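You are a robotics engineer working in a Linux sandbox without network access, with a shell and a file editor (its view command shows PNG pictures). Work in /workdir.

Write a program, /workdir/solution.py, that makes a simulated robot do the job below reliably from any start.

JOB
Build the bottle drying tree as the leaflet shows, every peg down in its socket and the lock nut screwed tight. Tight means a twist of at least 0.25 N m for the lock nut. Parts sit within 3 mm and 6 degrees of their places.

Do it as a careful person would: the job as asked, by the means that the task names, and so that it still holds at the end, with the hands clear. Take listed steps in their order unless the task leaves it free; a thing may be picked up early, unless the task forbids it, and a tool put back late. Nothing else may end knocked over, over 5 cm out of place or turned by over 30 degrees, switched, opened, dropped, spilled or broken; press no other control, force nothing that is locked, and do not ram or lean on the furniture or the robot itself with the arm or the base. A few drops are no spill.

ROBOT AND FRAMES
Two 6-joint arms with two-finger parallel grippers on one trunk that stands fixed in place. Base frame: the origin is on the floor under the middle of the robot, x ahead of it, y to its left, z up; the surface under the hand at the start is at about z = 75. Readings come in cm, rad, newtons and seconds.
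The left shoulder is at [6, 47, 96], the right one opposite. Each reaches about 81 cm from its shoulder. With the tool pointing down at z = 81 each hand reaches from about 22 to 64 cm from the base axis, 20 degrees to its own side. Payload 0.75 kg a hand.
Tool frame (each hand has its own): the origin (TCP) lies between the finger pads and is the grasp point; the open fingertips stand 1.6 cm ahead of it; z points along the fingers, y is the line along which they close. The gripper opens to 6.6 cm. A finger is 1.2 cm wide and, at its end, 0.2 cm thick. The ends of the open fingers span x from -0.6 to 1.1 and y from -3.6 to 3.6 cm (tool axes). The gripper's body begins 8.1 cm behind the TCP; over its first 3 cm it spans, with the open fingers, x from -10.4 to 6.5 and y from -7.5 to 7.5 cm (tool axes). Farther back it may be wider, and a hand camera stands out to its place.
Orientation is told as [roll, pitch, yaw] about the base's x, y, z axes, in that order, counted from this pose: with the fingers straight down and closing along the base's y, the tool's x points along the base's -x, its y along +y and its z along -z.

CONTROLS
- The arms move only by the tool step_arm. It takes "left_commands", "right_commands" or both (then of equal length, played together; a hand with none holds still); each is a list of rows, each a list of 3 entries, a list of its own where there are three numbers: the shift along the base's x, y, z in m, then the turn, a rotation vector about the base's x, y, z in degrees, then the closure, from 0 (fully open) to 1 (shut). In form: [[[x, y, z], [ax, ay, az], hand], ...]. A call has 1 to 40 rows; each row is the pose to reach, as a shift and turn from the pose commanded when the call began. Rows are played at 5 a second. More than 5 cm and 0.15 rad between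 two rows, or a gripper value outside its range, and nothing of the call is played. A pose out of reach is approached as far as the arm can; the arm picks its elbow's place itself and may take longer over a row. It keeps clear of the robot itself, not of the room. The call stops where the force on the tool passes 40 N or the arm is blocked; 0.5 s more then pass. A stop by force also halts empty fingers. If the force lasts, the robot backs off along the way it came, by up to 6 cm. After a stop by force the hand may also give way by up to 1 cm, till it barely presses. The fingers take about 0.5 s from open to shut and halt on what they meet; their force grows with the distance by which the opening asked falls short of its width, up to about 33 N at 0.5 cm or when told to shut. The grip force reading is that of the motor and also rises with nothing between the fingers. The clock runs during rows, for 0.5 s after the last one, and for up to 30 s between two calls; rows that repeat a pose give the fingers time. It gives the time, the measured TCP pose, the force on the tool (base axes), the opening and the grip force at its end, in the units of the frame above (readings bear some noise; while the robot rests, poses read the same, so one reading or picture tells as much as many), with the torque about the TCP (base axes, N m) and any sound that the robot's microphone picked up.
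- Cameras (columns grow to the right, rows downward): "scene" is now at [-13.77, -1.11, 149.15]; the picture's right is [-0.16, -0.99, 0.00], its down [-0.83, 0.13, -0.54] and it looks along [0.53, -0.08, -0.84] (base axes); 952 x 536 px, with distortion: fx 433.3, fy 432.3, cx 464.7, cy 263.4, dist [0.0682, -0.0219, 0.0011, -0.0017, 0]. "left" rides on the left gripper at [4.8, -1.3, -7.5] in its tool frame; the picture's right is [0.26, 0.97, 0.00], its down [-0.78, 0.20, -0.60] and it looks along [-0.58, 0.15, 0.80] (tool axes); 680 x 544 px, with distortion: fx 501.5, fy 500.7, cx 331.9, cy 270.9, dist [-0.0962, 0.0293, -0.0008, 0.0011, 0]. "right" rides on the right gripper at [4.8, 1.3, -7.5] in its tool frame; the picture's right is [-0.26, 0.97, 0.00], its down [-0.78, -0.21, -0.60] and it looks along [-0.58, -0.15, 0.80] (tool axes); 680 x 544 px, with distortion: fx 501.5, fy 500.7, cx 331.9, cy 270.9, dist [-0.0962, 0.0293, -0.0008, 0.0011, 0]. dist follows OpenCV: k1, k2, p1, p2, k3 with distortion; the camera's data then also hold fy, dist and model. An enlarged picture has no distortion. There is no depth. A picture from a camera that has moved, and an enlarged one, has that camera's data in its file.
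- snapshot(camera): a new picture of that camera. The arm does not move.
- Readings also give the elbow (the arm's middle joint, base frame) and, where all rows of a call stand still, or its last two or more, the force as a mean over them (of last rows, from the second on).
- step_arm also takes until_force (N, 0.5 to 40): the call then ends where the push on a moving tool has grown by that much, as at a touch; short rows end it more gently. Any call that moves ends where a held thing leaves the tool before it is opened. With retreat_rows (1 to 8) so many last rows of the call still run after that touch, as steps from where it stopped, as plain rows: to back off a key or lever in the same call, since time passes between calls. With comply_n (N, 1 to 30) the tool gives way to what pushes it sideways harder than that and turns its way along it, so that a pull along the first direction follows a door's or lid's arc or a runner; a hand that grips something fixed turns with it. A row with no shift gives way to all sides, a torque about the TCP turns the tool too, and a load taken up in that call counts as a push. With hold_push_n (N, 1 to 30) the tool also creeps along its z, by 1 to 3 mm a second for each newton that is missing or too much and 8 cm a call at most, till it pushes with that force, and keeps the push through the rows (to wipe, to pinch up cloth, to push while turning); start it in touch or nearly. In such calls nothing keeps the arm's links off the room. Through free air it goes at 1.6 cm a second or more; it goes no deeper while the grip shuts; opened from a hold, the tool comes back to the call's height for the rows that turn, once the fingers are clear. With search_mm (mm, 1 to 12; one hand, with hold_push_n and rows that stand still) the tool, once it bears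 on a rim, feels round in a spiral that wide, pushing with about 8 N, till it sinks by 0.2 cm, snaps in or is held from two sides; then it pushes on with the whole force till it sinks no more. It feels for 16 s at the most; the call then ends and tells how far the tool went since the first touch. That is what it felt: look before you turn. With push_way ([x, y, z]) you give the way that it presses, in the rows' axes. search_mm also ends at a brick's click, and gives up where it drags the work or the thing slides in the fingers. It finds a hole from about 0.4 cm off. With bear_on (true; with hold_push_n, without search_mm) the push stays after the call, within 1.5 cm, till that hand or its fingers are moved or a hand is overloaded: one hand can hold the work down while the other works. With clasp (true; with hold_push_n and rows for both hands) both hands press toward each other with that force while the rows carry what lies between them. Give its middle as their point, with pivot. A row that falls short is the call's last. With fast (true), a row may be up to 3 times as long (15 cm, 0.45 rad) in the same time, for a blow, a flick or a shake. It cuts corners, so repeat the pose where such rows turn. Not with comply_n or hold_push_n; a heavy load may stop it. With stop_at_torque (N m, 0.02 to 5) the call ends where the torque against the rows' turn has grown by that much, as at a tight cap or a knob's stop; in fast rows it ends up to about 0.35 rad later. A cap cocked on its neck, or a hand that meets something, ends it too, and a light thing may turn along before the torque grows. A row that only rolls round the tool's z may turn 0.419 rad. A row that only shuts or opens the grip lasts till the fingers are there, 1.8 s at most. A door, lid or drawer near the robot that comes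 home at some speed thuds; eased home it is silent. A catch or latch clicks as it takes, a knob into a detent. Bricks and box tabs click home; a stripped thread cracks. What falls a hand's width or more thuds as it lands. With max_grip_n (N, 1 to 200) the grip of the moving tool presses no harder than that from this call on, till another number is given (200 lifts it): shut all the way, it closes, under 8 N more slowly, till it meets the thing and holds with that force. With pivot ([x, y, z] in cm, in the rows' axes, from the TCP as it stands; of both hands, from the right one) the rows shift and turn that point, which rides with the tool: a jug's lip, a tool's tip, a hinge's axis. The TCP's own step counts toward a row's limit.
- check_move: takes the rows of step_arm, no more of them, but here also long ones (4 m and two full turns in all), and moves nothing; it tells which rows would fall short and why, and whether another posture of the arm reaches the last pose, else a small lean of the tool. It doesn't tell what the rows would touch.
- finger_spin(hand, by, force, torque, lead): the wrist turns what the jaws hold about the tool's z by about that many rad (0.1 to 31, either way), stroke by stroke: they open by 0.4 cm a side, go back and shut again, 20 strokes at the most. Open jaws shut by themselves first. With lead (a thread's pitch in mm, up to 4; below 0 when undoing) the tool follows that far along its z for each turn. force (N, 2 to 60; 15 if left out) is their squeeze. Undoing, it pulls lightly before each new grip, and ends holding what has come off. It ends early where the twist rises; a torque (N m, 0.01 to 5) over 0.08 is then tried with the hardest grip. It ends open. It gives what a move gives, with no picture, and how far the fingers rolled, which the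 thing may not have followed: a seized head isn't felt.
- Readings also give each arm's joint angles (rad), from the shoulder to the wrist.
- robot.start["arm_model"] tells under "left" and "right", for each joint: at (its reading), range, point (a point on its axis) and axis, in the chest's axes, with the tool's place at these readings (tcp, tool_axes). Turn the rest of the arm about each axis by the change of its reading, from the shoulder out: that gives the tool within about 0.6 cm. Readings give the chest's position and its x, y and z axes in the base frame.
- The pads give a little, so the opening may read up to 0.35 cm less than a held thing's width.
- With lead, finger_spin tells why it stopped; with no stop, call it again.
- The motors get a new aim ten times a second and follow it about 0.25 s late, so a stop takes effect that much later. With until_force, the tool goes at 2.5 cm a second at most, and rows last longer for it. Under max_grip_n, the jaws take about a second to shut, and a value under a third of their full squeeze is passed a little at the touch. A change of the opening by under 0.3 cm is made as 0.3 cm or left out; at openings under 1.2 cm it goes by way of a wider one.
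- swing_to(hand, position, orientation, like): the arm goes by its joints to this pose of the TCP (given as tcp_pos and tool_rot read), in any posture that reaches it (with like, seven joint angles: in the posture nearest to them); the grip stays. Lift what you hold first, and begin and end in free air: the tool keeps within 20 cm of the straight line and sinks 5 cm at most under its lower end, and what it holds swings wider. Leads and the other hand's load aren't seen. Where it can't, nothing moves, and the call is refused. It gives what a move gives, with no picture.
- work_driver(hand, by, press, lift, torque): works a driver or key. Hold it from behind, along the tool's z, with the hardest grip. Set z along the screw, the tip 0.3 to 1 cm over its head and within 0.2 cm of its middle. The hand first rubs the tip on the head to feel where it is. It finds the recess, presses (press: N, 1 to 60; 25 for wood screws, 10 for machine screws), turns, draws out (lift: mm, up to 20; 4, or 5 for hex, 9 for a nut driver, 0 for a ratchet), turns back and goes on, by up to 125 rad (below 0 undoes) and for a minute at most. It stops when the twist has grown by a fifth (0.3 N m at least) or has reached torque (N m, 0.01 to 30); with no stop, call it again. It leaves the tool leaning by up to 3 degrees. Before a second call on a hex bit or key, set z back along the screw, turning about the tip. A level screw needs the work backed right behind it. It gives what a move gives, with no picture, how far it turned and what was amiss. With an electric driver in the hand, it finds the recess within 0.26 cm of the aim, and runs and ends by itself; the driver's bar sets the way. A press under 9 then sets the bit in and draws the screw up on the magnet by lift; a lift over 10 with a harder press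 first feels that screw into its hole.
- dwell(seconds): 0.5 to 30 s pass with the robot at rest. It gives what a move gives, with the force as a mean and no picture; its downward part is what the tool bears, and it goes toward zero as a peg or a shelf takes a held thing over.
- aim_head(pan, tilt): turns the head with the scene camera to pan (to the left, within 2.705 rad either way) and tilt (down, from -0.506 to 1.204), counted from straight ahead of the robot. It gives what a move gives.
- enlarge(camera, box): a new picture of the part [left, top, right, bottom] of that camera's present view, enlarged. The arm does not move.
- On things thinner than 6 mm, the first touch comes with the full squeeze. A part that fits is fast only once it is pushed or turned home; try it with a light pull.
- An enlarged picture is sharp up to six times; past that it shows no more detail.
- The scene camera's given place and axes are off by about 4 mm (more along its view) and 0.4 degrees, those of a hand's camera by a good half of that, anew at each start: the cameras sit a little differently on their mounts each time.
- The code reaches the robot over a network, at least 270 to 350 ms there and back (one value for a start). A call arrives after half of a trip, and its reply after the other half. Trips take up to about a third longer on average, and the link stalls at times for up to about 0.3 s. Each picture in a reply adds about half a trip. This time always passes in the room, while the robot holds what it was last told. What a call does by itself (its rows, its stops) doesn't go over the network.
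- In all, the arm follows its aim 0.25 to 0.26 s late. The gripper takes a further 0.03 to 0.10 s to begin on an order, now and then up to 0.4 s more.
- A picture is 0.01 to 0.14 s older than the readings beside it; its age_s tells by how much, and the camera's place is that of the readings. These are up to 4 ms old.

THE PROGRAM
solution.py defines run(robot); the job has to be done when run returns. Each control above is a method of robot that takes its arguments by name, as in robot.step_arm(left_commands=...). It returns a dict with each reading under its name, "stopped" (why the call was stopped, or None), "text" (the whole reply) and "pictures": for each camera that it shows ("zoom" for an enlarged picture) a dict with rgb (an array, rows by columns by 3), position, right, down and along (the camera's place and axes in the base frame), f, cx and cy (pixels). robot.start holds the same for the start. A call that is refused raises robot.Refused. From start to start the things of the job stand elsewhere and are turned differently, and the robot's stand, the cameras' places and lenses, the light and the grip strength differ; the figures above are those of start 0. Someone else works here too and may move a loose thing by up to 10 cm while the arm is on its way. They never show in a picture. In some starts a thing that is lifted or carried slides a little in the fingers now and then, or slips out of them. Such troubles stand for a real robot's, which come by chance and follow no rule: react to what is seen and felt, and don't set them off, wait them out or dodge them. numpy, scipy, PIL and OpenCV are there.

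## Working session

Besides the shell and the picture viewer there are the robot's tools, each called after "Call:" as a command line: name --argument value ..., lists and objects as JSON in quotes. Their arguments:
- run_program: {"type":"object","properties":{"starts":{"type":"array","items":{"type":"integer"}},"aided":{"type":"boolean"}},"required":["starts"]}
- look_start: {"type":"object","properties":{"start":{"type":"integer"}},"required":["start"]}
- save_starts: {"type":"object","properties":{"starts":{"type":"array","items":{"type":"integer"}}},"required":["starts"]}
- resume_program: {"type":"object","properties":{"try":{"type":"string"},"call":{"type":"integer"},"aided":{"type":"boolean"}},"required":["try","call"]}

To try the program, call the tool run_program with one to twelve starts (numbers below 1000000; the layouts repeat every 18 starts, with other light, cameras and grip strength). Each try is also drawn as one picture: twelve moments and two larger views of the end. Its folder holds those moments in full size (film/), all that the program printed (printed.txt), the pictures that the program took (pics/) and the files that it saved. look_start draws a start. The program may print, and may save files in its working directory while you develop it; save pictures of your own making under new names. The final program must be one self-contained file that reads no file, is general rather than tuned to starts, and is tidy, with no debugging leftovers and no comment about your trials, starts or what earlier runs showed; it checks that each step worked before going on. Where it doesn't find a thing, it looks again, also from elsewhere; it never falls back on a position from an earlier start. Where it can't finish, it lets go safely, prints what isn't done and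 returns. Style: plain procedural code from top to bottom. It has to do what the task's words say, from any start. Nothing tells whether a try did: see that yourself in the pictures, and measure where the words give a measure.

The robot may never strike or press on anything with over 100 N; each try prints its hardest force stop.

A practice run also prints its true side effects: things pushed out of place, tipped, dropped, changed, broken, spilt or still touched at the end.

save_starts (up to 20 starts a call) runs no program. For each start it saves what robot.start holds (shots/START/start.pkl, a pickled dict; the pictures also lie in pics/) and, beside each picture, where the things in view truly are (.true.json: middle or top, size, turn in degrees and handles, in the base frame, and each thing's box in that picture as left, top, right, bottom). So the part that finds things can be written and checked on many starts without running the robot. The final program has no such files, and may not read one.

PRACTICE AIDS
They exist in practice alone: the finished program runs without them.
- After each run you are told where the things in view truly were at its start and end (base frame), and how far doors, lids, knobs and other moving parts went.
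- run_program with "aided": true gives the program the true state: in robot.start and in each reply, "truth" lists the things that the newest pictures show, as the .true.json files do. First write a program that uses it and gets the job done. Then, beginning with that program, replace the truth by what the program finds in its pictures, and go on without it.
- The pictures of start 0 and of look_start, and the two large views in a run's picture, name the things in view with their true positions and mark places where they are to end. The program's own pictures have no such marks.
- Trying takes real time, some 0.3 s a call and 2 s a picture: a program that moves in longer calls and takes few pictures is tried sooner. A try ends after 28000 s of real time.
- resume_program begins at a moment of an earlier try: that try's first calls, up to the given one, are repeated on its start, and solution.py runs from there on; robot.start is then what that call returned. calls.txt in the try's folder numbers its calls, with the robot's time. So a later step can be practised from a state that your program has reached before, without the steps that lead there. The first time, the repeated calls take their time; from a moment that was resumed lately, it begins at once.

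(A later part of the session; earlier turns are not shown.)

```bash
cd /workdir; cat bak/60_post.py; cat w/debug.py
```

```text
# ---------------------------------------------------------------- turning the base

def top_hub(job):
    hubs = [thing for thing in job["all"] if thing["placed"] and thing["kind"] in ("red", "green")]
    return max(hubs, key=lambda hub: pose_of(job, hub)[2, 3])


def plan_turn(job, arm, turn):
    """Chooses where to hold the tree: by the post, or by the top hub once that covers it.

    Gives the thing, the grip in the base's frame and how much of the turn the arm can make with it."""
    tree, pose, plans = group_of(job, job["base"]), on_post(job, 0), []
    if stack_top(job) < SIZE["post_h"]:
        handle, height, azimuths = job["base"], SIZE["post_h"] - 1.8, np.arange(0, 360, 90)
    else:
        handle, height, azimuths = top_hub(job), stack_top(job) - 1.1, np.arange(45, 360, 90)
    whole, beside = surroundings(job, arm), surroundings(job, arm, tree)
    for azimuth, tilt in itertools.product(azimuths * DEG, np.arange(20, 61, 5) * DEG):
        grip, opening = grip_at(height, azimuth, tilt), WIDTH[handle["kind"]] + 1.6
        rating = min(merit(whole, pose @ grip @ frame(-back * Z), opening, 0.15) for back in (0, 5.5))
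        for part in np.linspace(0, turn, 13)[1:]:
            rating = min(rating, *(merit(beside, pose @ spin(Z * part) @ grip @ frame(-back * Z), opening) for back in (0, 5)))
            plans.append((rating + 6 * abs(part) - abs(tilt - 0.7), len(plans), handle, grip, part))
    check(max(plans)[0] > -5, "the base is out of reach")
    return max(plans)[2:]


def find_turn(job, start, turn):
    """Looks by how much of the angle the base has turned from its pose at the start."""
    base, view = job["base"], look(job, "left")
    yaws = np.linspace(0, turn, int(abs(turn) / (7 * DEG)) + 2)
    ways = [(start @ spin(Z * yaw), doubt([0.3, 0.3, 0.02], [0.1, 0.1, 3])) for yaw in yaws]
    fix(job, [view], base, job["board"], *best_of(job, view, base, job["board"], ways)[1:])
    check(observe(job, ["right", "scene"], [base, top_hub(job)], on_post(job, 10)[:3, 3], 16), "the base is not seen after its turn")


def turn_base(job, turn):
    """Swings the base round its post, by as much of the angle as the arm can."""
    arm, base = job["arms"]["right"], job["base"]
    watch(job, job["arms"]["left"], on_post(job, stack_top(job) - 2)[:3, 3], 32)
    handle, grip, turn = plan_turn(job, arm, turn)
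    opening = WIDTH[handle["kind"]] + 1.6
    approach(job, arm, base, grip, opening, ["right", "left"])
    set_grip(job, arm, 0, max_grip_n=DBG['grip'])
    check(grips(arm, handle), f"the fingers have missed the {NAME[handle['kind']]}")
    start, grip = on_post(job, 0), grip_of(job, arm, base)
    yaws = np.r_[0, 0, np.linspace(0, turn, int(abs(turn) / 0.06) + 2), [turn] * 3]
    lifts = np.r_[0.3, 0.7, np.ones(len(yaws) - 4), 0.5, 0] * DBG['lift'] * (handle is base)
    bear(job, arm, [start @ spin(Z * yaw) @ grip for yaw in yaws], np.outer(lifts, Z), PAD)
    set_grip(job, arm, opening, max_grip_n=FULL_GRIP)
    go(job, arm, pose_of(job, arm) @ frame(-5 * Z))
    find_turn(job, start, turn)
    DBG['asked']=turn


# ---------------------------------------------------------------- pegs

PEG_DEPTH, PEG_OPENING = 2.3, 3.0


def in_socket(job, hub, index, height, yaw=0.0):
    """A peg's pose with its end this far out of the socket's mouth."""
    return pose_of(job, hub) @ socket_pose(hub["kind"], index) @ frame(height * Z, rot(Z * yaw))


def present_socket(job, hub):
    """Turns the base, if need be, till a free socket faces the left arm; gives that socket."""
    filled = [peg["socket"] for peg in job["all"] if peg["parent"] is hub and peg["placed"]]
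    for _ in range(5):
        facing = heading(shoulder("left") - on_post(job, 0)[:3, 3])
        turns = {index: wrap(facing - heading(in_socket(job, hub, index, 0)[:3, 2])) for index in range(4) if index not in filled}
        index = min(turns, key=lambda index: abs(turns[index]))
        if abs(turns[index]) < 15 * DEG:
            return index
        turn_base(job, turns[index])
    raise Trouble("the base does not turn")


def way_in(job, room, hub, index, grip):
    """The best turn of a peg in this grip about its own axis for going into the socket: a rating and the turn."""
    ways = []
    for yaw in np.arange(0, 360, 15) * DEG:
        tools = [in_socket(job, hub, index, height, yaw) @ grip for height in (-PEG_DEPTH, 2.5)]
        ways.append((min(merit(room, tool, PEG_OPENING) for tool in tools) - 0.5 * abs(tools[0][2, 1]), yaw))
    return max(ways)


def plan_peg(job, arm, kind, hub, index):
    """Chooses a peg and the grip on it."""
    room, plans = surroundings(job, arm), []
    for tilt in np.arange(0, 26, 5) * DEG:
        entry = way_in(job, room, hub, index, grip_at(PEG_LENGTH[kind] - 1.2, 0, tilt))[0]
        for peg in job["things"]:
            if peg["kind"] == kind and not peg["placed"]:
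                pose = pose_of(job, peg)
                for turn in np.arange(-40, 41, 20) * DEG:
                    azimuth = heading(pose[:3, 3] - shoulder(arm["hand"])) + turn - heading(pose[:3, 0])
                    grip = grip_at(PEG_LENGTH[kind] - 1.2, azimuth, tilt)
                    rating = min(merit(room, pose @ grip @ frame(-back * Z), PEG_OPENING) for back in (0, 5.5))
                    plans.append((rating + entry - 3 * tilt - 0.3 * abs(turn), len(plans), peg, grip))
    check(plans and max(plans)[0] > -20, f"no {NAME[kind]} is found within reach")
    return max(plans)[2:]


def put_peg(job, kind):
    arm, hub = job["arms"]["left"], top_hub(job)
    index = present_socket(job, hub)
    watch(job, job["arms"]["right"], in_socket(job, hub, index, 2)[:3, 3], 28)
    if held_by(job, arm) is None:
        pick(job, arm, *plan_peg(job, arm, kind, hub, index), PEG_OPENING)
    peg = held_by(job, arm)
    peg["socket"], yaw = index, way_in(job, surroundings(job, arm), hub, index, grip_of(job, arm, peg))[1]
    travel(job, arm, in_socket(job, hub, index, 2.0, yaw) @ grip_of(job, arm, peg))
    for _ in range(3):
        for height in (1.0, 0.4):
            look_at_held(job, arm, peg)
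            hover(job, arm, peg, in_socket(job, hub, index, height, yaw))
        go(job, arm, in_socket(job, hub, index, -1.2, yaw) @ grip_of(job, arm, peg), 0.35, free=False)
        if height_over(job, peg, in_socket(job, hub, index, 0)) < -0.65:
            return seat_peg(job, arm, peg, hub, yaw)
        go(job, arm, in_socket(job, hub, index, 2.0, yaw) @ grip_of(job, arm, peg), free=False)
        jostle(job, hub, 0.3, 3)
    raise Trouble("the peg does not go into its socket")


def seat_peg(job, arm, peg, hub, yaw):
    """Pushes the peg to the bottom of its socket, lets go and looks whether it is down."""
    index, grip = peg["socket"], grip_of(job, arm, peg)
    peg["haunts"].append(haunt(job, hub, in_socket(job, hub, index, -PEG_DEPTH, yaw), True))
    for attempt in range(3):
        if attempt:
            approach(job, arm, peg, grip, PEG_OPENING, ["left", "right"])
            shut_on(job, arm, peg)
        go(job, arm, in_socket(job, hub, index, -PEG_DEPTH - 0.15 - 0.4 * attempt, yaw) @ grip_of(job, arm, peg), 0.25, free=False)
        set_grip(job, arm, PEG_OPENING)
        attach(job, peg, hub, in_socket(job, hub, index, -PEG_DEPTH, yaw), doubt([0.03, 0.03, 0.5], [1.5, 1.5, 0.01]))
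        go(job, arm, pose_of(job, arm) @ frame(-4 * Z))
        jostle(job, hub)
        if not observe(job, ["left", "right"], [peg]):
            set_lost(job, peg, True)
            raise Trouble("the peg is not seen in its socket")
        if height_over(job, peg, in_socket(job, hub, index, -PEG_DEPTH)) < 0.25:
            peg["placed"] = True
            return
    raise Trouble("the peg does not go down in its socket")


# ======== development only
import pickle, time, os
np.set_printoptions(precision=2,suppress=True,linewidth=200)
LOG=open('log.txt','w'); T0=time.time(); DBG={'n':0,'job':None}
def log(*a):
    j=DBG['job']; print('[%5.0f %5.0f]'%(j['reply']['time_s'] if j else 0,time.time()-T0),*a,file=LOG,flush=True)
_new_job=new_job
def new_job(robot):
    DBG['job']=_new_job(robot); return DBG['job']
def lean(job):
    return {k:v for k,v in job.items() if k not in('robot','overview','reply')}
_look=look; _fit=fit; _observe=observe
def fit(job,views,groups,start=None):
    k={'start':start}
    if not DBG.get('obs'): return _fit(job,views,groups,**k)
    DBG['n']+=start is None; n=DBG['n']; things=[t for g in groups for t in g]
    if start is None: dump('f%03d.pkl'%n,job,views,groups)
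    before=[pose_of(job,t) for t in things]; cam=[v['pose'] for v in views]
    r=_fit(job,views,groups,**k); m=job['mean']; job['mean']=r['mean']; follow(job,views); o=[]
    for t,b in zip(things,before):
        if t['seen']>150:
            d=twist_to(b,pose_of(job,t)); o.append('%s %.2f/%d'%(t['kind'],t['match'],t['seen'])+(' d%.2f,%.1f'%(norm(d[:3]),norm(d[3:])/DEG) if norm(d[:3])>.1 or norm(d[3:])>.02 else ''))
    log('fit',n,'surprise %.1f'%r['surprise'],'cam',' '.join('%.2f,%.2f'%(norm(twist_to(c,v['pose'])[:3]),norm(twist_to(c,v['pose'])[3:])/DEG) for c,v in zip(cam,views)),'|',' '.join(o))
    job['mean']=m; follow(job,views)
    return r
def observe(job,*a,**k):
    DBG['obs']=1
    try: r=_observe(job,*a,**k)
    finally: DBG['obs']=0
    if not r: log('  REJECTED')
    return r
_take_in=take_in
def take_in(job,reply):
    t=reply.get('text','')
    if reply.get('stopped') or 'sound' in t.lower() or 'heard' in t.lower(): log('  REPLY',reply.get('stopped'),[l for l in t.split('\n') if not l.startswith(('left_','right_','chest','head','time'))])
    return _take_in(job,reply)
_play=play; MOT=open('motion.txt','w')
def play(job,arm,aims,**k):
    try: return _play(job,arm,aims,**k)
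    finally:
        h=arm['hand']; r=job['reply']
        print(r['time_s'],SIDE[h],int(bool(r['stopped']) or bool(k)),*np.round(np.r_[arm['aim'],arm['read'],arm['ways'],r[h+'_force'],r[h+'_moment'],joint_error(job,arm)],5),file=MOT,flush=True)
def status(job,arm,goal=None,tag=''):
    h=arm['hand']; r=job['reply']; p=pose_of(job,arm)
    log(tag,h,'tcp',p[:3,3],'' if goal is None else 'miss %s %s'%(twist_to(goal,p)[:3],twist_to(goal,p)[3:]/DEG),'F',r[h+'_force'],'M',r[h+'_moment'],'w',arm['width'],'lead',np.round((arm['aim']-arm['read'])*1000).astype(int),''.join('+' if w>0 else '-' for w in arm['ways']))
def traced(name):
    f=globals()[name]
    def g(job,*a,**k):
        r=f(job,*a,**k); arm=next((x for x in a if isinstance(x,dict) and 'hand' in x),None); goal=next((x for x in a if isinstance(x,np.ndarray) and x.shape==(4,4)),None)
        if arm is not None: status(job,arm,goal,name+('' if r is None else ' %s'%np.round(r,2)))
        return r
    globals()[name]=g
for _n in ('travel','go','settle','set_grip'): traced(_n)
class Counted:
    def __init__(s,robot,n=0): s.r=robot; s.n=n; s.start=robot.start; s.Refused=robot.Refused
    def __getattr__(s,name):
        f=getattr(s.r,name)
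        def g(**k):
            s.n+=1; return f(**k)
        return g
_new_job2=new_job
def new_job(robot): return _new_job2(Counted(robot))
START=int(os.getcwd().split('start')[-1].split('_')[0]) if 'start' in os.getcwd() else 0
def wrapf(name,after):
    f=globals()[name]
    def g(job,*a,**k):
        t=time.process_time(); r=f(job,*a,**k); log(name.upper(),after(job,r,*a,**k),'cpu %.1f'%(time.process_time()-t)); return r
    globals()[name]=g
def _g(job,part,grip): P=pose_of(job,part); return '%s %s az %.0f tilt %.0f'%(part['kind'],P[:3,3],heading(-(P@grip)[:3,0])/DEG,angle(grip[:3,2],-Z)/DEG)
def _b(job): P=pose_of(job,job['base']); return 'base %s %.1f'%(P[:3,3],heading(P[:3,0])/DEG)
def _rel(job,part,M=None): P=inv(pose_of(job,job['base']) if M is None else M)@pose_of(job,part); return str(np.r_[P[:3,3],np.array([*P[:2,2],wrap(heading(P[:3,0]),np.pi/2)])/DEG])
wrapf('plan_sleeve',lambda job,r,arm,kind:_g(job,*r)+' down %s'%np.array(way_down(job,surroundings(job,arm),kind,r[1])))
wrapf('plan_peg',lambda job,r,*a:_g(job,*r))
wrapf('plan_nut',lambda job,r,*a:r[0]['hand']+' '+_g(job,*r[1:]))
wrapf('plan_turn',lambda job,r,arm,turn:'%.0f '%(turn/DEG)+('none' if r is None else _g(job,job['base'],r)))
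wrapf('plan_strokes',lambda job,r:'%s tilt %.0f'%(r[0]['hand'],r[1]/DEG))
wrapf('turn_base',lambda job,r,turn:_b(job))
wrapf('look_at_held',lambda job,r,arm,part,*a:'%s %.2f pads %s rel %s'%(part['kind'],part['match'],np.r_[(grip_of(job,arm,part)@frame(PAD))[:3,3],heading(-grip_of(job,arm,part)[:3,0])/DEG,angle(grip_of(job,arm,part)[:3,2],-Z)/DEG],_rel(job,part)))
wrapf('press',lambda job,r,arm,part,*a:_rel(job,part)+' F %s'%job['reply'][arm['hand']+'_force'])
wrapf('slip_on',lambda job,r,*a:r)
wrapf('lower_sleeve',lambda job,r,arm,part,yaw,low:'%s %.2f low %.1f %s %s'%(part['kind'],part['match'],low,_rel(job,part),_b(job)))
wrapf('seat_peg',lambda job,r,arm,peg,hub,yaw:'%.2f %s %s'%(peg['match'],_rel(job,peg,in_socket(job,hub,peg['socket'],0)),_b(job)))
wrapf('stroke',lambda job,r,arm,h,az,tilt:'%s h %.2f %.0f..%.0f ended %.0f %s'%(r,h,az[0]/DEG,az[-1]/DEG,heading(pose_of(job,arm)[:3,2])/DEG,_b(job)))
wrapf('bear',lambda job,r,arm,poses,*a,**k:'miss %s M %s w %s'%(twist_to(poses[-1],pose_of(job,arm))*[1,1,1,57.3,57.3,57.3],job['reply'][arm['hand']+'_moment'],arm['width']))
wrapf('hunt',lambda job,r,*a:'missing %s | '%[t['kind'] for t in missing(job)]+' '.join('%s %.2f %s'%(t['kind'],t.get('match',0),np.round(pose_of(job,t)[:2,3],1)) for t in job['things'] if t['parent'] is job['board']))
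_find_lost=find_lost
def dump(name,job,views,groups):
    shapes=[t.pop('shape') for t in job['all']]; d=lean(job); d['overview']={k:v for k,v in job['overview'].items() if k in('camera','focal','centre','dist','pose')}
    V=[{k:(cv2.imencode('.png',v)[1] if k=='rgb' else v) for k,v in w.items() if k in('camera','rgb','focal','centre','dist','screens','pose')} for w in views]
    pickle.dump((d,V,groups),open(name,'wb'))
    for t,s in zip(job['all'],shapes): t['shape']=s
def find_lost(job,views,enough):
    DBG['n']+=1; dump('f%03d.pkl'%DBG['n'],job,views,[]); r=_find_lost(job,views,enough); log('find_lost',DBG['n'],[t['kind'] for t in missing(job)])
_next=next_step
def next_step(job,after):
    log('STEP',progress(job)+1,after)
    try: return _next(job,after)
    except Exception as e: log('TROUBLE',repr(e)); raise
```

```bash
cd /workdir && cat src/20_vision.py
```

```text
# ---------------------------------------------------------------- fitting shapes to pictures

def told_pose(picture):
    left, _, right = np.linalg.svd(np.array([picture["right"], picture["down"], picture["along"]]).T)
    return frame(picture["position"], left @ right)


def make_view(job, camera, picture):
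    """A picture as seen from the camera's mount, with the solids of the arms that stand in the way."""
    rgb = np.asarray(picture["rgb"])
    return {"camera": camera, "rgb": rgb,
            "soft": cv2.GaussianBlur(rgb.astype(np.float32), (0, 0), 0.9),
            "focal": np.array([picture["f"], picture.get("fy", picture["f"])]),
            "centre": np.array([picture["cx"], picture["cy"]]),
            "dist": np.array(picture.get("dist", np.zeros(5)), float),
            "screens": np.concatenate([arm_solids(job, arm, camera["parent"] is arm) for arm in job["arms"].values()]),
            "pose": pose_of(job, camera)}


def arm_solids(job, arm, fingers_only):
    tool, _, points = links(arm["hand"], joints_of(job, arm))
    blocks = [place(tool, block) for block in gripper_blocks(arm["hand"], arm["width"])]
    for a, b in zip(points[1:3], points[2:4]):
        blocks.append(np.vstack([circle(end, unit(b - a), 4, 6) for end in (a, b)]))
    return np.array([hull(block) for block in (blocks[:2] if fingers_only else blocks)])


def project(view, points):
    """The points' pixels and depths."""
    local = place(inv(view["pose"]), np.atleast_2d(points))
    depth = np.maximum(local[:, 2], 1e-3)
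    x, y = np.clip(local[:, :2] / depth[:, None], -1.8, 1.8).T
    k1, k2, p1, p2, k3 = view["dist"]
    r2 = x * x + y * y
    gain = 1 + k1 * r2 + k2 * r2 ** 2 + k3 * r2 ** 3
    bent = np.c_[x * gain + 2 * p1 * x * y + p2 * (r2 + 2 * x * x), y * gain + 2 * p2 * x * y + p1 * (r2 + 2 * y * y)]
    return bent * view["focal"] + view["centre"], depth


def sight_line(view, pixel):
    matrix = np.array([[view["focal"][0], 0, view["centre"][0]], [0, view["focal"][1], view["centre"][1]], Z])
    flat = cv2.undistortPoints(np.array([[pixel]], float), matrix, view["dist"])[0, 0]
    return view["pose"][:3, :3] @ unit([*flat, 1])


def at_height(view, pixel, z):
    eye, way = view["pose"][:3, 3], sight_line(view, pixel)
    return eye + way * (z - eye[2]) / way[2]


def inside(view, pixels, border=4):
    return np.all((pixels > border) & (pixels < np.array(view["rgb"].shape[1::-1]) - 1 - border), axis=-1)


def hidden(points, eye, solids):
    """Which points have a solid between them and the eye."""
    near = np.einsum("spk,nk->snp", solids[..., :3], points) + solids[:, None, :, 3] + 0.02
    far = (solids[..., :3] @ eye + solids[..., 3] + 0.02)[:, None]
    cross = near / np.where(np.abs(near - far) < 1e-9, 1e-9, near - far)
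    enter = np.where(near > far, cross, 0).max(2, initial=0)
    leave = np.where(near <= far, cross, 1).min(2, initial=1)
    return np.any(enter < leave, axis=0)


def outline(view, shape, pose, keep=slice(None)):
    """A shape's edge samples in the view: points, pixels, normals, depths and lengths in pixels."""
    edges = shape["edges"][keep]
    points, along, radius = place(pose, edges[:, :3]), edges[:, 3:6] @ pose[:3, :3].T, edges[:, 6:7]
    to_eye = view["pose"][:3, 3] - points
    to_eye -= along * np.sum(to_eye * along, 1, keepdims=True)
    reach = np.linalg.norm(to_eye, axis=1, keepdims=True) + 1e-9
    cosine = np.minimum(np.abs(radius) / reach, 1)
    points = points + (np.abs(radius) * cosine * to_eye + radius * np.sqrt(1 - cosine ** 2) * np.cross(along, to_eye)) / reach
    pixels, depth = project(view, points)
    run = (project(view, points + 0.01 * along)[0] - pixels) * 100
    length = np.linalg.norm(run, axis=1) + 1e-9
    return points, pixels, run[:, ::-1] * [1, -1] / length[:, None], depth, length * edges[:, 7]


def in_front(job, view, thing):
    """The solids that may hide some of the thing: its own, the arms' and those of things in line with it."""
    eye, solids, cones = view["pose"][:3, 3], [view["screens"]], []
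    others = [thing] + [other for other in job["things"] if other is not thing]
    if thing["parent"] is not None and "shape" in thing["parent"]:
        others.append(thing["parent"])
    for other in others:
        pose, points = pose_of(job, other), other["shape"]["edges"][:, :3]
        middle, size = place(pose, points.mean(0)) - eye, np.linalg.norm(points - points.mean(0), axis=1).max() + 1
        cones.append((middle, np.arcsin(min(1, size / norm(middle)))))
        if angle(middle, cones[0][0]) < cones[-1][1] + cones[0][1]:
            solids.append(moved(other["shape"], pose)["solids"])
    return np.concatenate(solids)


def shown(job, view, thing):
    """The numbers of the thing's edge samples that the view shows; black doesn't show before the black arms."""
    points, pixels, _, depth, _ = outline(view, thing["shape"], pose_of(job, thing))
    keep, eye = np.flatnonzero(inside(view, pixels) & (depth > 2)), view["pose"][:3, 3]
    if COLOUR.get(thing["kind"]) == "black":
        inner = np.linalg.norm(thing["shape"]["edges"][keep, :2], axis=1) < 1.5
        keep = keep[inner & (thing["shape"]["edges"][keep, 6] == 0) | ~hidden(3 * points[keep] - 2 * eye, eye, view["screens"])]
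    return keep[~hidden(points[keep], eye, in_front(job, view, thing))] if len(keep) else keep


def pixel_pull(view, points, pixels, ways, depth):
    """How far each pixel goes along its way as its point is moved by a screw."""
    pull = np.c_[ways * view["focal"], -np.sum(ways * (pixels - view["centre"]), 1)] / depth[:, None]
    pull = pull @ view["pose"][:3, :3].T
    return np.c_[pull, np.cross(points, pull)]


def sample(image, pixels):
    pixels = pixels.astype(np.float32)
    return cv2.remap(image, pixels[..., 0], pixels[..., 1], cv2.INTER_LINEAR, borderMode=cv2.BORDER_REPLICATE)


def seek_edges(view, pixels, normals, spread):
    """For each sample: how far along its normal the likeliest edge lies, and how clear it is (0 to 1)."""
    half = int(2.5 * spread) + 3
    steps = np.arange(-half, half + 1.0)
    line = pixels[:, None] + steps[:, None] * normals[:, None]
    across = (normals[:, ::-1] * [1.5, -1.5])[:, None]
    middle, before, after = (sample(view["soft"], line + side * across) for side in (0, -1, 1))
    light = cv2.blur(middle.mean(2), (9, 1))[:, 1:-1] + 25
    profile = (middle + before + after) / 3
    slope = np.linalg.norm(profile[:, 2:] - profile[:, :-2], axis=2) / light
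    slant = np.linalg.norm(after - before, axis=2)[:, 1:-1] / light
    centre, left, right = slope[:, 1:-1], slope[:, :-2], slope[:, 2:]
    clear = np.clip(centre - 0.8 * slant[:, 1:-1] - 0.03, 0, None)
    clear = np.where((centre >= left) & (centre > right), clear / (clear + 0.1), 0)
    best = np.argmax(clear * np.exp(-0.5 * (steps[2:-2] / spread) ** 2), axis=1)
    at = np.arange(len(best)), best
    shift = 0.5 * (right[at] - left[at]) / np.maximum(2 * centre[at] - left[at] - right[at], 1e-6)
    return steps[2:-2][best] + np.clip(shift, -0.5, 0.5), clear[at]


def edge_maps(view):
    """For eight directions of an edge's normal, how much each pixel looks like such an edge; at half size."""
    if "maps" not in view:
        light = cv2.blur(view["soft"].mean(2), (9, 9))[..., None] + 25
        du, dv = (cv2.Sobel(view["soft"], -1, *order, scale=0.25) / light for order in ((1, 0), (0, 1)))
        uu, uv, vv = (du * du).sum(2), (du * dv).sum(2), (dv * dv).sum(2)
        maps = []
        for turn in np.arange(8) * np.pi / 8:
            c, s = np.float32(np.cos(turn)), np.float32(np.sin(turn))
            across = np.sqrt(np.maximum(c * c * uu + 2 * c * s * uv + s * s * vv, 0))
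            along = np.sqrt(np.maximum(uu + vv - across ** 2, 0))
            edge = (across - 1.5 * along).clip(-0.1, None) / (across + along + 0.15)
            maps.append(cv2.GaussianBlur(edge, (0, 0), 1.8)[::2, ::2])
        view["maps"] = np.array(maps)
    return view["maps"]


def follow(job, views):
    for view in views:
        view["pose"] = pose_of(job, view["camera"])


def search(job, view, things, cov):
    """Tries the things' outlines wherever the doubt lets them be, and moves the belief to the best place.

    Gives the score there and the doubt that is left."""
    samples = []
    for thing in things:
        points, pixels, normals, depth, length = outline(view, thing["shape"], pose_of(job, thing), shown(job, view, thing))
        motion = screws(job, thing) - screws(job, view["camera"])
        pulls = np.stack([pixel_pull(view, points, pixels, way + 0 * pixels, depth) @ motion for way in np.eye(2)], 1)
        samples.append((pixels, normals, length, pulls))
    pixels, normals, length, pulls = (np.concatenate(part) for part in zip(*samples))
    if len(pixels) < 8:
        return 0.0, cov
    few = np.searchsorted(np.cumsum(length), (np.arange(200) + 0.5) / 200 * length.sum())
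    pixels, normals, pulls = pixels[few], normals[few], pulls[few]
    spread = pulls @ np.linalg.cholesky(cov)
    common, own = spread.mean(0), spread - spread.mean(0)
    wander = common @ common.T + 4 * np.eye(2)
    reach = int(min(1.6 * np.sqrt(np.linalg.eigvalsh(wander)[1]), 70))
    bend = np.sqrt(np.mean(np.sum(np.einsum("nk,nkm->nm", normals, own) ** 2, 1)))
    draws = np.random.default_rng(0).normal(size=(int(min(1 + bend ** 3 / 4, 200)), own.shape[2]))
    draws[0] = 0
    shifts = 2 * np.stack(np.mgrid[-reach:reach + 1, -reach:reach + 1][::-1], -1)
    odds = np.float32(-0.004 * np.einsum("vui,ij,vuj->vu", shifts, np.linalg.inv(wander), shifts))
    maps = np.pad(edge_maps(view), ((0, 0), (reach, reach), (reach, reach)))
    bins = np.round(np.arctan2(normals[:, 1], normals[:, 0]) * 8 / np.pi).astype(int) % 8
    best, gaps = -1.0, None
    for draw in draws:
        bent, scores = pixels + own @ draw, np.zeros_like(odds)
        seen = inside(view, bent, 1)
        for (u, v), way in zip(np.round(bent[seen] / 2).astype(int), bins[seen]):
            scores += maps[way, v:v + 2 * reach + 1, u:u + 2 * reach + 1]
        scores = scores / len(bins) + odds
        if scores.max() > best:
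            best, gaps = float(scores.max()), bent - pixels + shifts.reshape(-1, 2)[scores.argmax()]
    rows = np.einsum("nk,nkm->nm", normals, pulls) / 20
    gain = np.linalg.solve(rows @ cov @ rows.T + np.eye(len(rows)), rows @ cov).T
    job["mean"] = job["mean"] + gain @ np.sum(gaps * normals, 1) / 20
    cov = cov - gain @ rows @ cov
    return best, (cov + cov.T) / 2


def refine(job, views, things, prior):
    """Draws the things' edges onto the nearest ones in the views; gives the doubt that is left.

    Each thing gets its "seen", the length of its edges in view, and its "match", the share of them that were met."""
    stiff = np.linalg.inv(job["cov"])
    for turn, spread in enumerate((5, 4, 3, 2, 1.5, 1.2)):
        follow(job, views)
        if turn % 3 == 0:
            pairs = [(view, thing, keep) for view in views for thing in things for keep in [shown(job, view, thing)] if len(keep)]
        terms = []
        for view, thing, keep in pairs:
            points, pixels, normals, depth, length = outline(view, thing["shape"], pose_of(job, thing), keep)
            terms.append((screws(job, thing) - screws(job, view["camera"]), pixel_pull(view, points, pixels, normals, depth),
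                          length, *seek_edges(view, pixels, normals, spread)))
        step = np.zeros(len(prior))
        for _ in range(4):
            total, pull = stiff.copy(), stiff @ (prior - job["mean"])
            for motion, rows, length, gap, clear in terms:
                miss = (gap - rows @ (motion @ step)) / (0.6 * spread)
                trust = clear * np.minimum(length / 15, 1) / (1 + miss ** 2) ** 2 / (0.6 * spread) ** 2
                total += motion.T @ (rows.T @ (rows * trust[:, None])) @ motion
                pull += motion.T @ (rows.T @ (gap * trust))
            step = np.linalg.solve(total, pull)
        job["mean"] = job["mean"] + step
    for thing in things:
        mine = [term[2:] for term, pair in zip(terms, pairs) if pair[1] is thing]
        thing["seen"] = sum(length.sum() for length, _, _ in mine)
        met = sum(length @ (np.minimum(clear * 2, 1) * (np.abs(gap) < 1.8)) for length, gap, clear in mine)
        thing["match"] = met / max(thing["seen"], 1)
    cov = np.linalg.inv(total)
    return (cov + cov.T) / 2


def agreement(things):
    return sum(thing["match"] * thing["seen"] for thing in things) / max(1, sum(thing["seen"] for thing in things))


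def fit(job, views, groups, start=None):
    """Finds the belief under which the edges of the things meet those in the views.

    The groups of things are searched for one after the other. The filter stays as it is till the result is adopted."""
    prior, cov = job["mean"], job["cov"]
    job["mean"] = prior if start is None else start
    for view in views:
        for group in groups:
            follow(job, views)
            cov = search(job, view, group, cov)[1]
    cov = refine(job, views, [thing for group in groups for thing in group], prior)
    mean, job["mean"] = job["mean"], prior
    follow(job, views)
    return {"mean": mean, "cov": cov, "surprise": (mean - prior) @ np.linalg.solve(job["cov"], mean - prior)}


def adopt(job, result):
    job["mean"], job["cov"] = result["mean"], result["cov"]
```

```bash
cd /workdir && cat src/25_finding.py; cat w/dry.py; cat build.sh
```

```text
# ---------------------------------------------------------------- finding the things

BOARD_TOP = 76.2
SHAPES = {"base": base_shape(), "ring": ring_shape(), "red": hub_shape("red"), "green": hub_shape("green"),
          "nut": nut_shape(), "long": peg_shape(PEG_LENGTH["long"]), "short": peg_shape(PEG_LENGTH["short"]),
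          "long rack": rack_shape("long"), "short rack": rack_shape("short"), "leaflet": leaflet_shape(),
          "board": slab(SIZE["board_x"], SIZE["board_y"], -SIZE["board_h"], 0, 1.5)}
COLOUR = {"base": "red", "ring": "black", "red": "red", "green": "green", "nut": "black", "long": "white", "short": "blue"}
NAME = {"base": "base", "ring": "spacer ring", "red": "red hub", "green": "green hub", "nut": "lock nut",
        "long": "long peg", "short": "short peg"}
RADIUS = {"base": 9.0, "ring": 1.9, "red": 3.2, "green": 3.2, "nut": 2.3, "long": 6.0, "short": 4.0}
MIDDLE = {"base": 1.0, "ring": 1.0, "red": 2.3, "green": 2.3, "nut": 1.8, "long": 6.5, "short": 5.0}


def is_part(thing):
    return thing["kind"] in COLOUR


def rides_on(item, other):
    return item is not None and (item is other or rides_on(item.get("parent"), other))


def group_of(job, thing):
    """The thing and all that rides on it."""
    return [other for other in job["all"] if rides_on(other, thing) and not other["lost"]]


def set_lost(job, thing, lost):
    """Keeps the list of the things whose places are known."""
    thing["lost"] = lost
    missing = [other for other in job["all"] if other["lost"]]
    job["things"] = [other for other in job["all"] if not any(rides_on(other, gone) for gone in missing)]


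def new_thing(job, kind, parent=None, anchor=np.eye(4), cov=doubt(1, 1), lost=True):
    thing = new_item(job, parent, anchor, cov, kind=kind, shape=SHAPES[kind], placed=False, lost=lost, haunts=[])
    job["all"].append(thing)
    return thing


def new_things(job):
    job["board"] = new_thing(job, "board", None, frame(BOARD_TOP * Z), doubt([0.01, 0.01, 0.3], 0.05))
    for kind in ("base", "leaflet", "nut"):
        job[kind] = new_thing(job, kind)
    for kind in ("ring", "ring", "ring", "red", "red", "green"):
        new_thing(job, kind)
    for kind in PEG_LENGTH:
        rack = new_thing(job, kind + " rack")
        for hole in rack_holes(kind):
            new_thing(job, kind, rack, frame(hole), doubt(0.03, [0.4, 0.4, 0.01]), False)


def scale_of(view):
    """The pixels to a cm on the board, in the middle of the view."""
    middle = at_height(view, np.array(view["rgb"].shape[1::-1]) / 2, BOARD_TOP)
    return view["focal"][0] / np.clip(project(view, middle)[1][0], 10, 150)


def colour_mask(view, colour):
    if colour not in view:
        red, green, blue = np.moveaxis(view["soft"] + 6, 2, 0)
        small = cv2.medianBlur(cv2.resize(view["rgb"], None, fx=0.125, fy=0.125, interpolation=cv2.INTER_AREA), 21)
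        around = cv2.resize(small, red.shape[::-1]).astype(np.float32) + 6
        wide = np.ones((int(2.2 * scale_of(view)) | 1,) * 2)
        view[colour] = np.float32({
            "red": red - green - 2 * np.abs(green - blue) > 0.25 * red,
            "green": green > 1.2 * np.maximum(red, blue),
            "blue": blue > 1.25 * np.maximum(red, green),
            "white": (blue > 1.2 * cv2.morphologyEx(blue, cv2.MORPH_OPEN, wide)) & (blue > 0.5 * red) & (blue < 1.3 * red),
            "black": (red < 0.55 * around[..., 0]) & (red < 1.6 * blue) & (np.maximum(green, blue) < 1.6 * red)}[colour])
    return view[colour]


def colour_share(job, view, thing):
    """The share of the thing's body that has its colour in the view."""
    points = place(pose_of(job, thing), thing["shape"]["balls"][:, :3])
    pixels = project(view, points)[0]
    others = [moved(other["shape"], pose_of(job, other))["solids"] for other in job["things"] if other is not thing]
    seen = inside(view, pixels) & ~hidden(points, view["pose"][:3, 3], np.concatenate([view["screens"], *others]))
    return float(sample(colour_mask(view, COLOUR[thing["kind"]]), pixels[seen, None]).mean()) if seen.any() else 0.0


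def blobs(view, kind, least):
    """Where on the board there is a patch of about the kind's colour and size, and how clear it is."""
    height, reach = BOARD_TOP + MIDDLE[kind], RADIUS[kind] * scale_of(view)
    mask = cv2.resize(colour_mask(view, COLOUR[kind]), None, fx=0.25, fy=0.25, interpolation=cv2.INTER_AREA)
    level = cv2.GaussianBlur(mask, (0, 0), reach / 7) - 0.8 * cv2.GaussianBlur(mask, (0, 0), reach / 2.5)
    tops = (level == cv2.dilate(level, np.ones((5, 5)))) & (level > least)
    found = []
    for v, u in np.argwhere(tops):
        pixel = np.array([u, v]) * 4 + 1.5
        point = at_height(view, pixel, height)
        if inside(view, pixel, reach / 2) and sight_line(view, pixel)[2] < 0 and 18 < point[0] < 85 and abs(point[1]) < 70:
            found.append((level[v, u], point * [1, 1, 0] + BOARD_TOP * Z))
    return found


def board_margin(job, points):
    """How far points lie within the board's outline."""
    local = np.abs(place(inv(pose_of(job, job["board"])), points))
    return np.minimum(SIZE["board_x"] - local[..., 0], SIZE["board_y"] - local[..., 1])


def rests(job, thing, point):
    """The ways in which a thing may stand about a point: poses with their doubts."""
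    board, kind, riders = pose_of(job, job["board"]), thing["kind"], [one for one in job["all"] if one["parent"] is thing]
    local = place(inv(board), point) * [1, 1, 0]
    if kind == "base":
        yaws = np.arange(0, 360 if riders else 90, 15) * DEG
        return [(board @ frame(local, rot(Z * yaw)), doubt([1.5, 1.5, 0.02], [0.1, 0.1, 6])) for yaw in yaws]
    if "rack" in kind:
        middle = frame(-np.mean([peg["anchor"][:3, 3] for peg in riders], axis=0))
        return [(board @ frame(local, rot(Z * yaw * DEG)) @ middle, doubt([2.5, 3, 0.02], [0.1, 0.1, 3])) for yaw in range(0, 360, 10)]
    yaws = [0.0] if kind == "nut" else np.arange(0, 90, 15) * DEG
    turn, margin = (0.5, 0.5, 1 if kind == "nut" else 6), board_margin(job, point)
    ways = [(frame(local, rot(Z * yaw)), doubt([0.7, 0.7, 0.03], turn)) for yaw in yaws if margin > -1.5]
    if margin < 2:
        out = np.sign(local) * (X if SIZE["board_x"] - abs(local[0]) < SIZE["board_y"] - abs(local[1]) else Y)
        ways += [(frame(local - sink * Z, rot(np.cross(Z, out) * tilt * DEG) @ rot(Z * yaw)), doubt([0.8, 0.8, 0.4], 6))
                 for sink, tilt in ((1.2, 0), (0.8, 13), (0.5, 25)) for yaw in yaws]
    return [(board @ pose, cov) for pose, cov in ways]


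def judge(job, view, group):
    """How well the edges and colours of a fitted group agree with the view, less for a part sunk into the board."""
    parts = [thing for thing in group if is_part(thing) and thing["seen"] > 0]
    if not parts:
        return agreement(group) * (not any(map(is_part, group)))
    seen = [part["seen"] for part in parts]
    colour = np.average([colour_share(job, view, part) for part in parts], weights=seen)
    balls = moved(group[0]["shape"], pose_of(job, group[0]))["balls"]
    sunk = np.minimum(pose_of(job, job["board"])[2, 3] - balls[:, 2], board_margin(job, balls[:, :3])) + balls[:, 3]
    return agreement(parts) * min(1, 0.3 + colour) * (sum(seen) > 100) - 0.4 * max(0, sunk.max() - 0.3)


def best_of(job, view, thing, parent, ways, tries=3):
    """The best of some poses for a lost thing, fitted to the view: its score, the pose to begin from and its doubt."""
    attach(job, thing, parent, *ways[0])
    set_lost(job, thing, False)
    group, tried, fitted = group_of(job, thing), [], []
    for pose, cov in ways:
        attach(job, thing, parent, pose, cov)
        mean = job["mean"].copy()
        follow(job, [view])
        tried.append((search(job, view, group, job["cov"])[0], len(tried), pose_of(job, thing), cov))
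        job["mean"] = mean
    for _, _, pose, cov in sorted(tried, reverse=True)[:tries]:
        attach(job, thing, parent, pose, cov)
        result, mean = fit(job, [view], [group]), job["mean"]
        job["mean"] = result["mean"]
        fitted.append((judge(job, view, group) - 0.003 * result["surprise"], len(fitted), pose_of(job, thing), cov))
        job["mean"] = mean
    set_lost(job, thing, True)
    score, _, pose, cov = max(fitted)
    return score, pose, cov


def fix(job, views, thing, parent, pose, cov):
    attach(job, thing, parent, pose, cov)
    set_lost(job, thing, False)
    adopt(job, fit(job, views, [group_of(job, thing)]))


def view_of(views, point):
    """The view that has the point farthest within its borders."""
    def room(view):
        pixel = project(view, point)[0][0]
        return min(*pixel, *(np.array(view["rgb"].shape[1::-1]) - pixel))
    return max(views, key=room)


def spots(views, kind):
    """The patches of all views, the clearest first."""
    points, least = [], {"base": 0.3, "long": 0.04, "short": 0.04}.get(kind, 0.2)
    for _, point in sorted((blob for view in views for blob in blobs(view, kind, least)), key=lambda blob: -blob[0]):
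        if all(norm(point - other) > 1.5 for other in points):
            points.append(point)
    return points


def taken(job, point, room):
    """Whether a point of the board lies under a known part, or behind the leaflet."""
    leaflet = moved(SHAPES["leaflet"], pose_of(job, job["leaflet"]))["solids"]
    if not job["leaflet"]["lost"] and hidden((point + 2 * Z)[None], job["overview"]["pose"][:3, 3], leaflet)[0]:
        return True
    return any(norm(point[:2] - pose_of(job, thing)[:2, 3]) < room + {"base": 10, "red": 2.5, "green": 2.5}.get(thing["kind"], 1)
               for thing in job["things"] if is_part(thing))


def haunt(job, parent, pose, placed=False):
    """A place at which to look for a thing if it gets lost."""
    return parent, inv(pose_of(job, parent)) @ pose, placed


def mislay(job, thing):
    thing["haunts"] = [haunt(job, thing["parent"], pose_of(job, thing))]
    set_lost(job, thing, True)


def find_at_haunts(job, views, thing):
    """Looks for a lost thing where it was last, and for one that slipped, where it came from or was going."""
    for parent, local, placed in thing["haunts"]:
        if any(parent is other for other in job["things"]):
            pose, cov = pose_of(job, parent) @ local, doubt([0.3, 0.3, 0.02], [0.2, 0.2, 3])
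            score, pose, cov = best_of(job, view_of(views, pose[:3, 3]), thing, parent, [(pose, cov)])
            if score > 0.6:
                fix(job, views, thing, parent, pose, cov)
                thing["placed"] = placed
                return


def find_at_patches(job, views, things, enough):
    """Looks for lost things among the patches of their colours."""
    finds = []
    for kind, thing in {thing["kind"]: thing for thing in things}.items():
        wanted = sum(other["kind"] == kind for other in things)
        for point in spots(views, kind.split()[0]):
            on_table = job["board"]["lost"] or max(board_margin(job, point + side * Y) for side in (-10, 0, 10)) > -2.5
            if on_table and not taken(job, point, 1) and sum(find[0] > 0.75 and find[3] == kind for find in finds) < wanted:
                finds.append((*best_of(job, view_of(views, point), thing, job["board"], rests(job, thing, point)), kind))
    for score, pose, cov, kind in sorted(finds, key=lambda find: -find[0]):
        thing = next((thing for thing in things if thing["lost"] and thing["kind"] == kind), None)
        if thing is not None and score > enough and not taken(job, pose[:3, 3], 1.5):
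            fix(job, views, thing, job["board"], pose, cov)


def is_needed(job, thing):
    return is_part(thing) or "rack" in thing["kind"] and any(peg["parent"] is thing for peg in job["all"])


def missing(job):
    return [thing for thing in job["all"] if thing["lost"] and is_needed(job, thing)]


def find_lost(job, views, enough):
    for kinds in (["base"], ["long rack"], ["short rack"], COLOUR):
        for thing in missing(job):
            if thing["kind"] in kinds:
                find_at_haunts(job, views, thing)
        find_at_patches(job, views, [thing for thing in missing(job) if thing["kind"] in kinds], enough)


def find_board(job):
    """Finds the board under the base, and the leaflet behind it."""
    view, base, board, stand = job["overview"], job["base"], job["board"], pose_of(job, job["base"])
    set_lost(job, base, True)
    ways = [(frame([*stand[:2, 3], BOARD_TOP], rot(Z * yaw * DEG)) @ frame([ahead, 0, 0]), doubt([0.8, 1.5, 0.3], [0.05, 0.05, 2]))
            for yaw in (-8, -4, 0, 4, 8) for ahead in range(1, 14, 2)]
    fix(job, [view], board, None, *best_of(job, view, board, None, ways, 10)[1:])
    ways = [(pose_of(job, board) @ frame([6.5, 0, 0], rot(Z * yaw * DEG)), doubt([2, 3, 0.1], [0.1, 2, 3])) for yaw in (-8, 0, 8)]
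    fix(job, [view], job["leaflet"], board, *best_of(job, view, job["leaflet"], board, ways)[1:])
# dry.py n.. : whole sequence on an ideal robot
exec(open('w/dev.py').read())
friction_lag=lambda *a:0; give=lambda *a:0
V=os.environ.get('V'); OUT=[]
def log(*a):
    OUT.append(' '.join(map(str,a)))
    if V: print(*a)
def play(job,arm,aims,**k):
    n=0
    for a,b in zip([arm['aim'],*aims],aims):
        s=twist_to(forward(arm['hand'],a),forward(arm['hand'],b)); n+=int(max(norm(s[:3])/4.4,norm(s[3:])/0.135))+1
        if np.any(b<LOWEST-0.12) or np.any(b>HIGHEST+0.12): log('  LIMIT',arm['hand'],b)
    job['time']+=n/5+0.9; arm['aim']=aims[-1]; arm['read']=aims[-1].copy()
    if arm['closure']<1: arm['width']=OPENING*(1-arm['closure'])
    elif held_by(job,arm) is None:
        p=place(pose_of(job,arm),PAD); c=[(np.min(np.linalg.norm(moved(t['shape'],pose_of(job,t))['balls'][:,:3]-p,axis=1))+(3 if t['kind'] in('base',) and stack_top(job)>21.4 else 0),t['kind']) for t in job['things'] if is_part(t)]
        arm['width']=WIDTH[min(c)[1]]-0.1
    job['reply']={'stopped':None,'left_moment':[0,0,0],'right_moment':[0,0,0]}
def observe(job,names,*a,**k): job['time']+=0.5*len(names); job['pics']+=len(names); return True
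def slip_on(job,arm,part,yaw): hover(job,arm,part,on_post(job,20,yaw)); return True
_stroke=stroke
def stroke(job,arm,height,az,tilt):
    _stroke(job,arm,height,az,tilt); h=height-0.2*(az[0]-az[-1])/2/np.pi; job['nut']['anchor']=frame(max(h,21.8)*Z); job['strokes']+=1; return h<21.8
_put=put_nut
on_stud=lambda *a:True
def wrapf(name,after):
    f=globals()[name]
    def g(job,*a,**k):
        t=time.process_time(); r=f(job,*a,**k); log(after(job,r,*a,**k)+(' (%.0fs)'%(time.process_time()-t) if time.process_time()-t>1.5 else '')); return r
    globals()[name]=g
def _g(job,part,grip): P=pose_of(job,part); return '%s a%.0f t%.0f'%(part['kind'],heading(-(P@grip)[:3,0])/DEG,angle(grip[:3,2],-Z)/DEG)
def _d(job,arm,kind,grip): r,y,low=way_down(job,surroundings(job,arm),kind,grip); return ' >a%.0f fall%.1f'%(heading((on_post(job,0,y)@grip)[:3,2])/DEG,low-stack_top(job))
wrapf('plan_sleeve',lambda job,r,arm,kind:_g(job,*r)+_d(job,arm,kind,r[1]))
wrapf('plan_peg',lambda job,r,*a:'p%.0f'%(angle(r[1][:3,2],-Z)/DEG))
wrapf('plan_nut',lambda job,r,*a:r[0]['hand']+' '+_g(job,*r[1:]))
wrapf('plan_turn',lambda job,r,arm,turn:'T%.0f'%(turn/DEG)+('none' if r is None else '/%.0f'%(angle(r[:3,2],-Z)/DEG)))
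DBG={'ramp':0,'lift':0,'up':0.3}
def find_turn(job,start,turn): attach(job,job['base'],job['board'],start@spin(Z*(turn-np.sign(turn)*4*DEG)),doubt(.1,.1))
wrapf('plan_strokes',lambda job,r:'%s t%.0f'%(r[0]['hand'],r[1]/DEG))
_sr=show_ring
def show_ring(job,arm,ring):
    _sr(job,arm,ring); P=pose_of(job,ring); log('show%.0f'%(angle(P[:3,2],job['overview']['pose'][:3,3]-P[:3,3])/DEG)+('' if P[2,3]>90 else '!!'))
_rest=rest_pose
_tr=travel
def travel(job,arm,goal,may_ask=True):
    if not may_ask and norm(twist_to(goal,rest_pose(arm['hand'])))<0.01: log('(ask)')
    return _tr(job,arm,goal,may_ask)
def dry(n,shift=None):
    job=loadfit('jobs',n)[0]; job.update(time=0,pics=0,strokes=0,tight=False); OUT.clear(); t0=time.time()
    for a in job['arms'].values(): a['aim']=a['read'].copy(); a['calibrated']=False
    if shift: shift(job)
    try:
        while not job['tight']: next_step(job,False)
        leave(job)
    except Trouble as e: log('TROUBLE',e,'at',progress(job))
    print(n,'sim %.0f pics %d strokes %d cpu %.0f'%(job['time'],job['pics'],job['strokes'],time.time()-t0),'|',' '.join(OUT),flush=True); return job
if __name__=='__main__' and sys.argv[0].endswith('dry.py'):
    for n in map(int,sys.argv[1:]): dry(n)
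#!/bin/sh
# ./build.sh [dev files...]  -> solution.py
cd /workdir; cat src/[0-9]*.py "$@" > solution.py; python3 -m py_compile solution.py && wc -l solution.py
```

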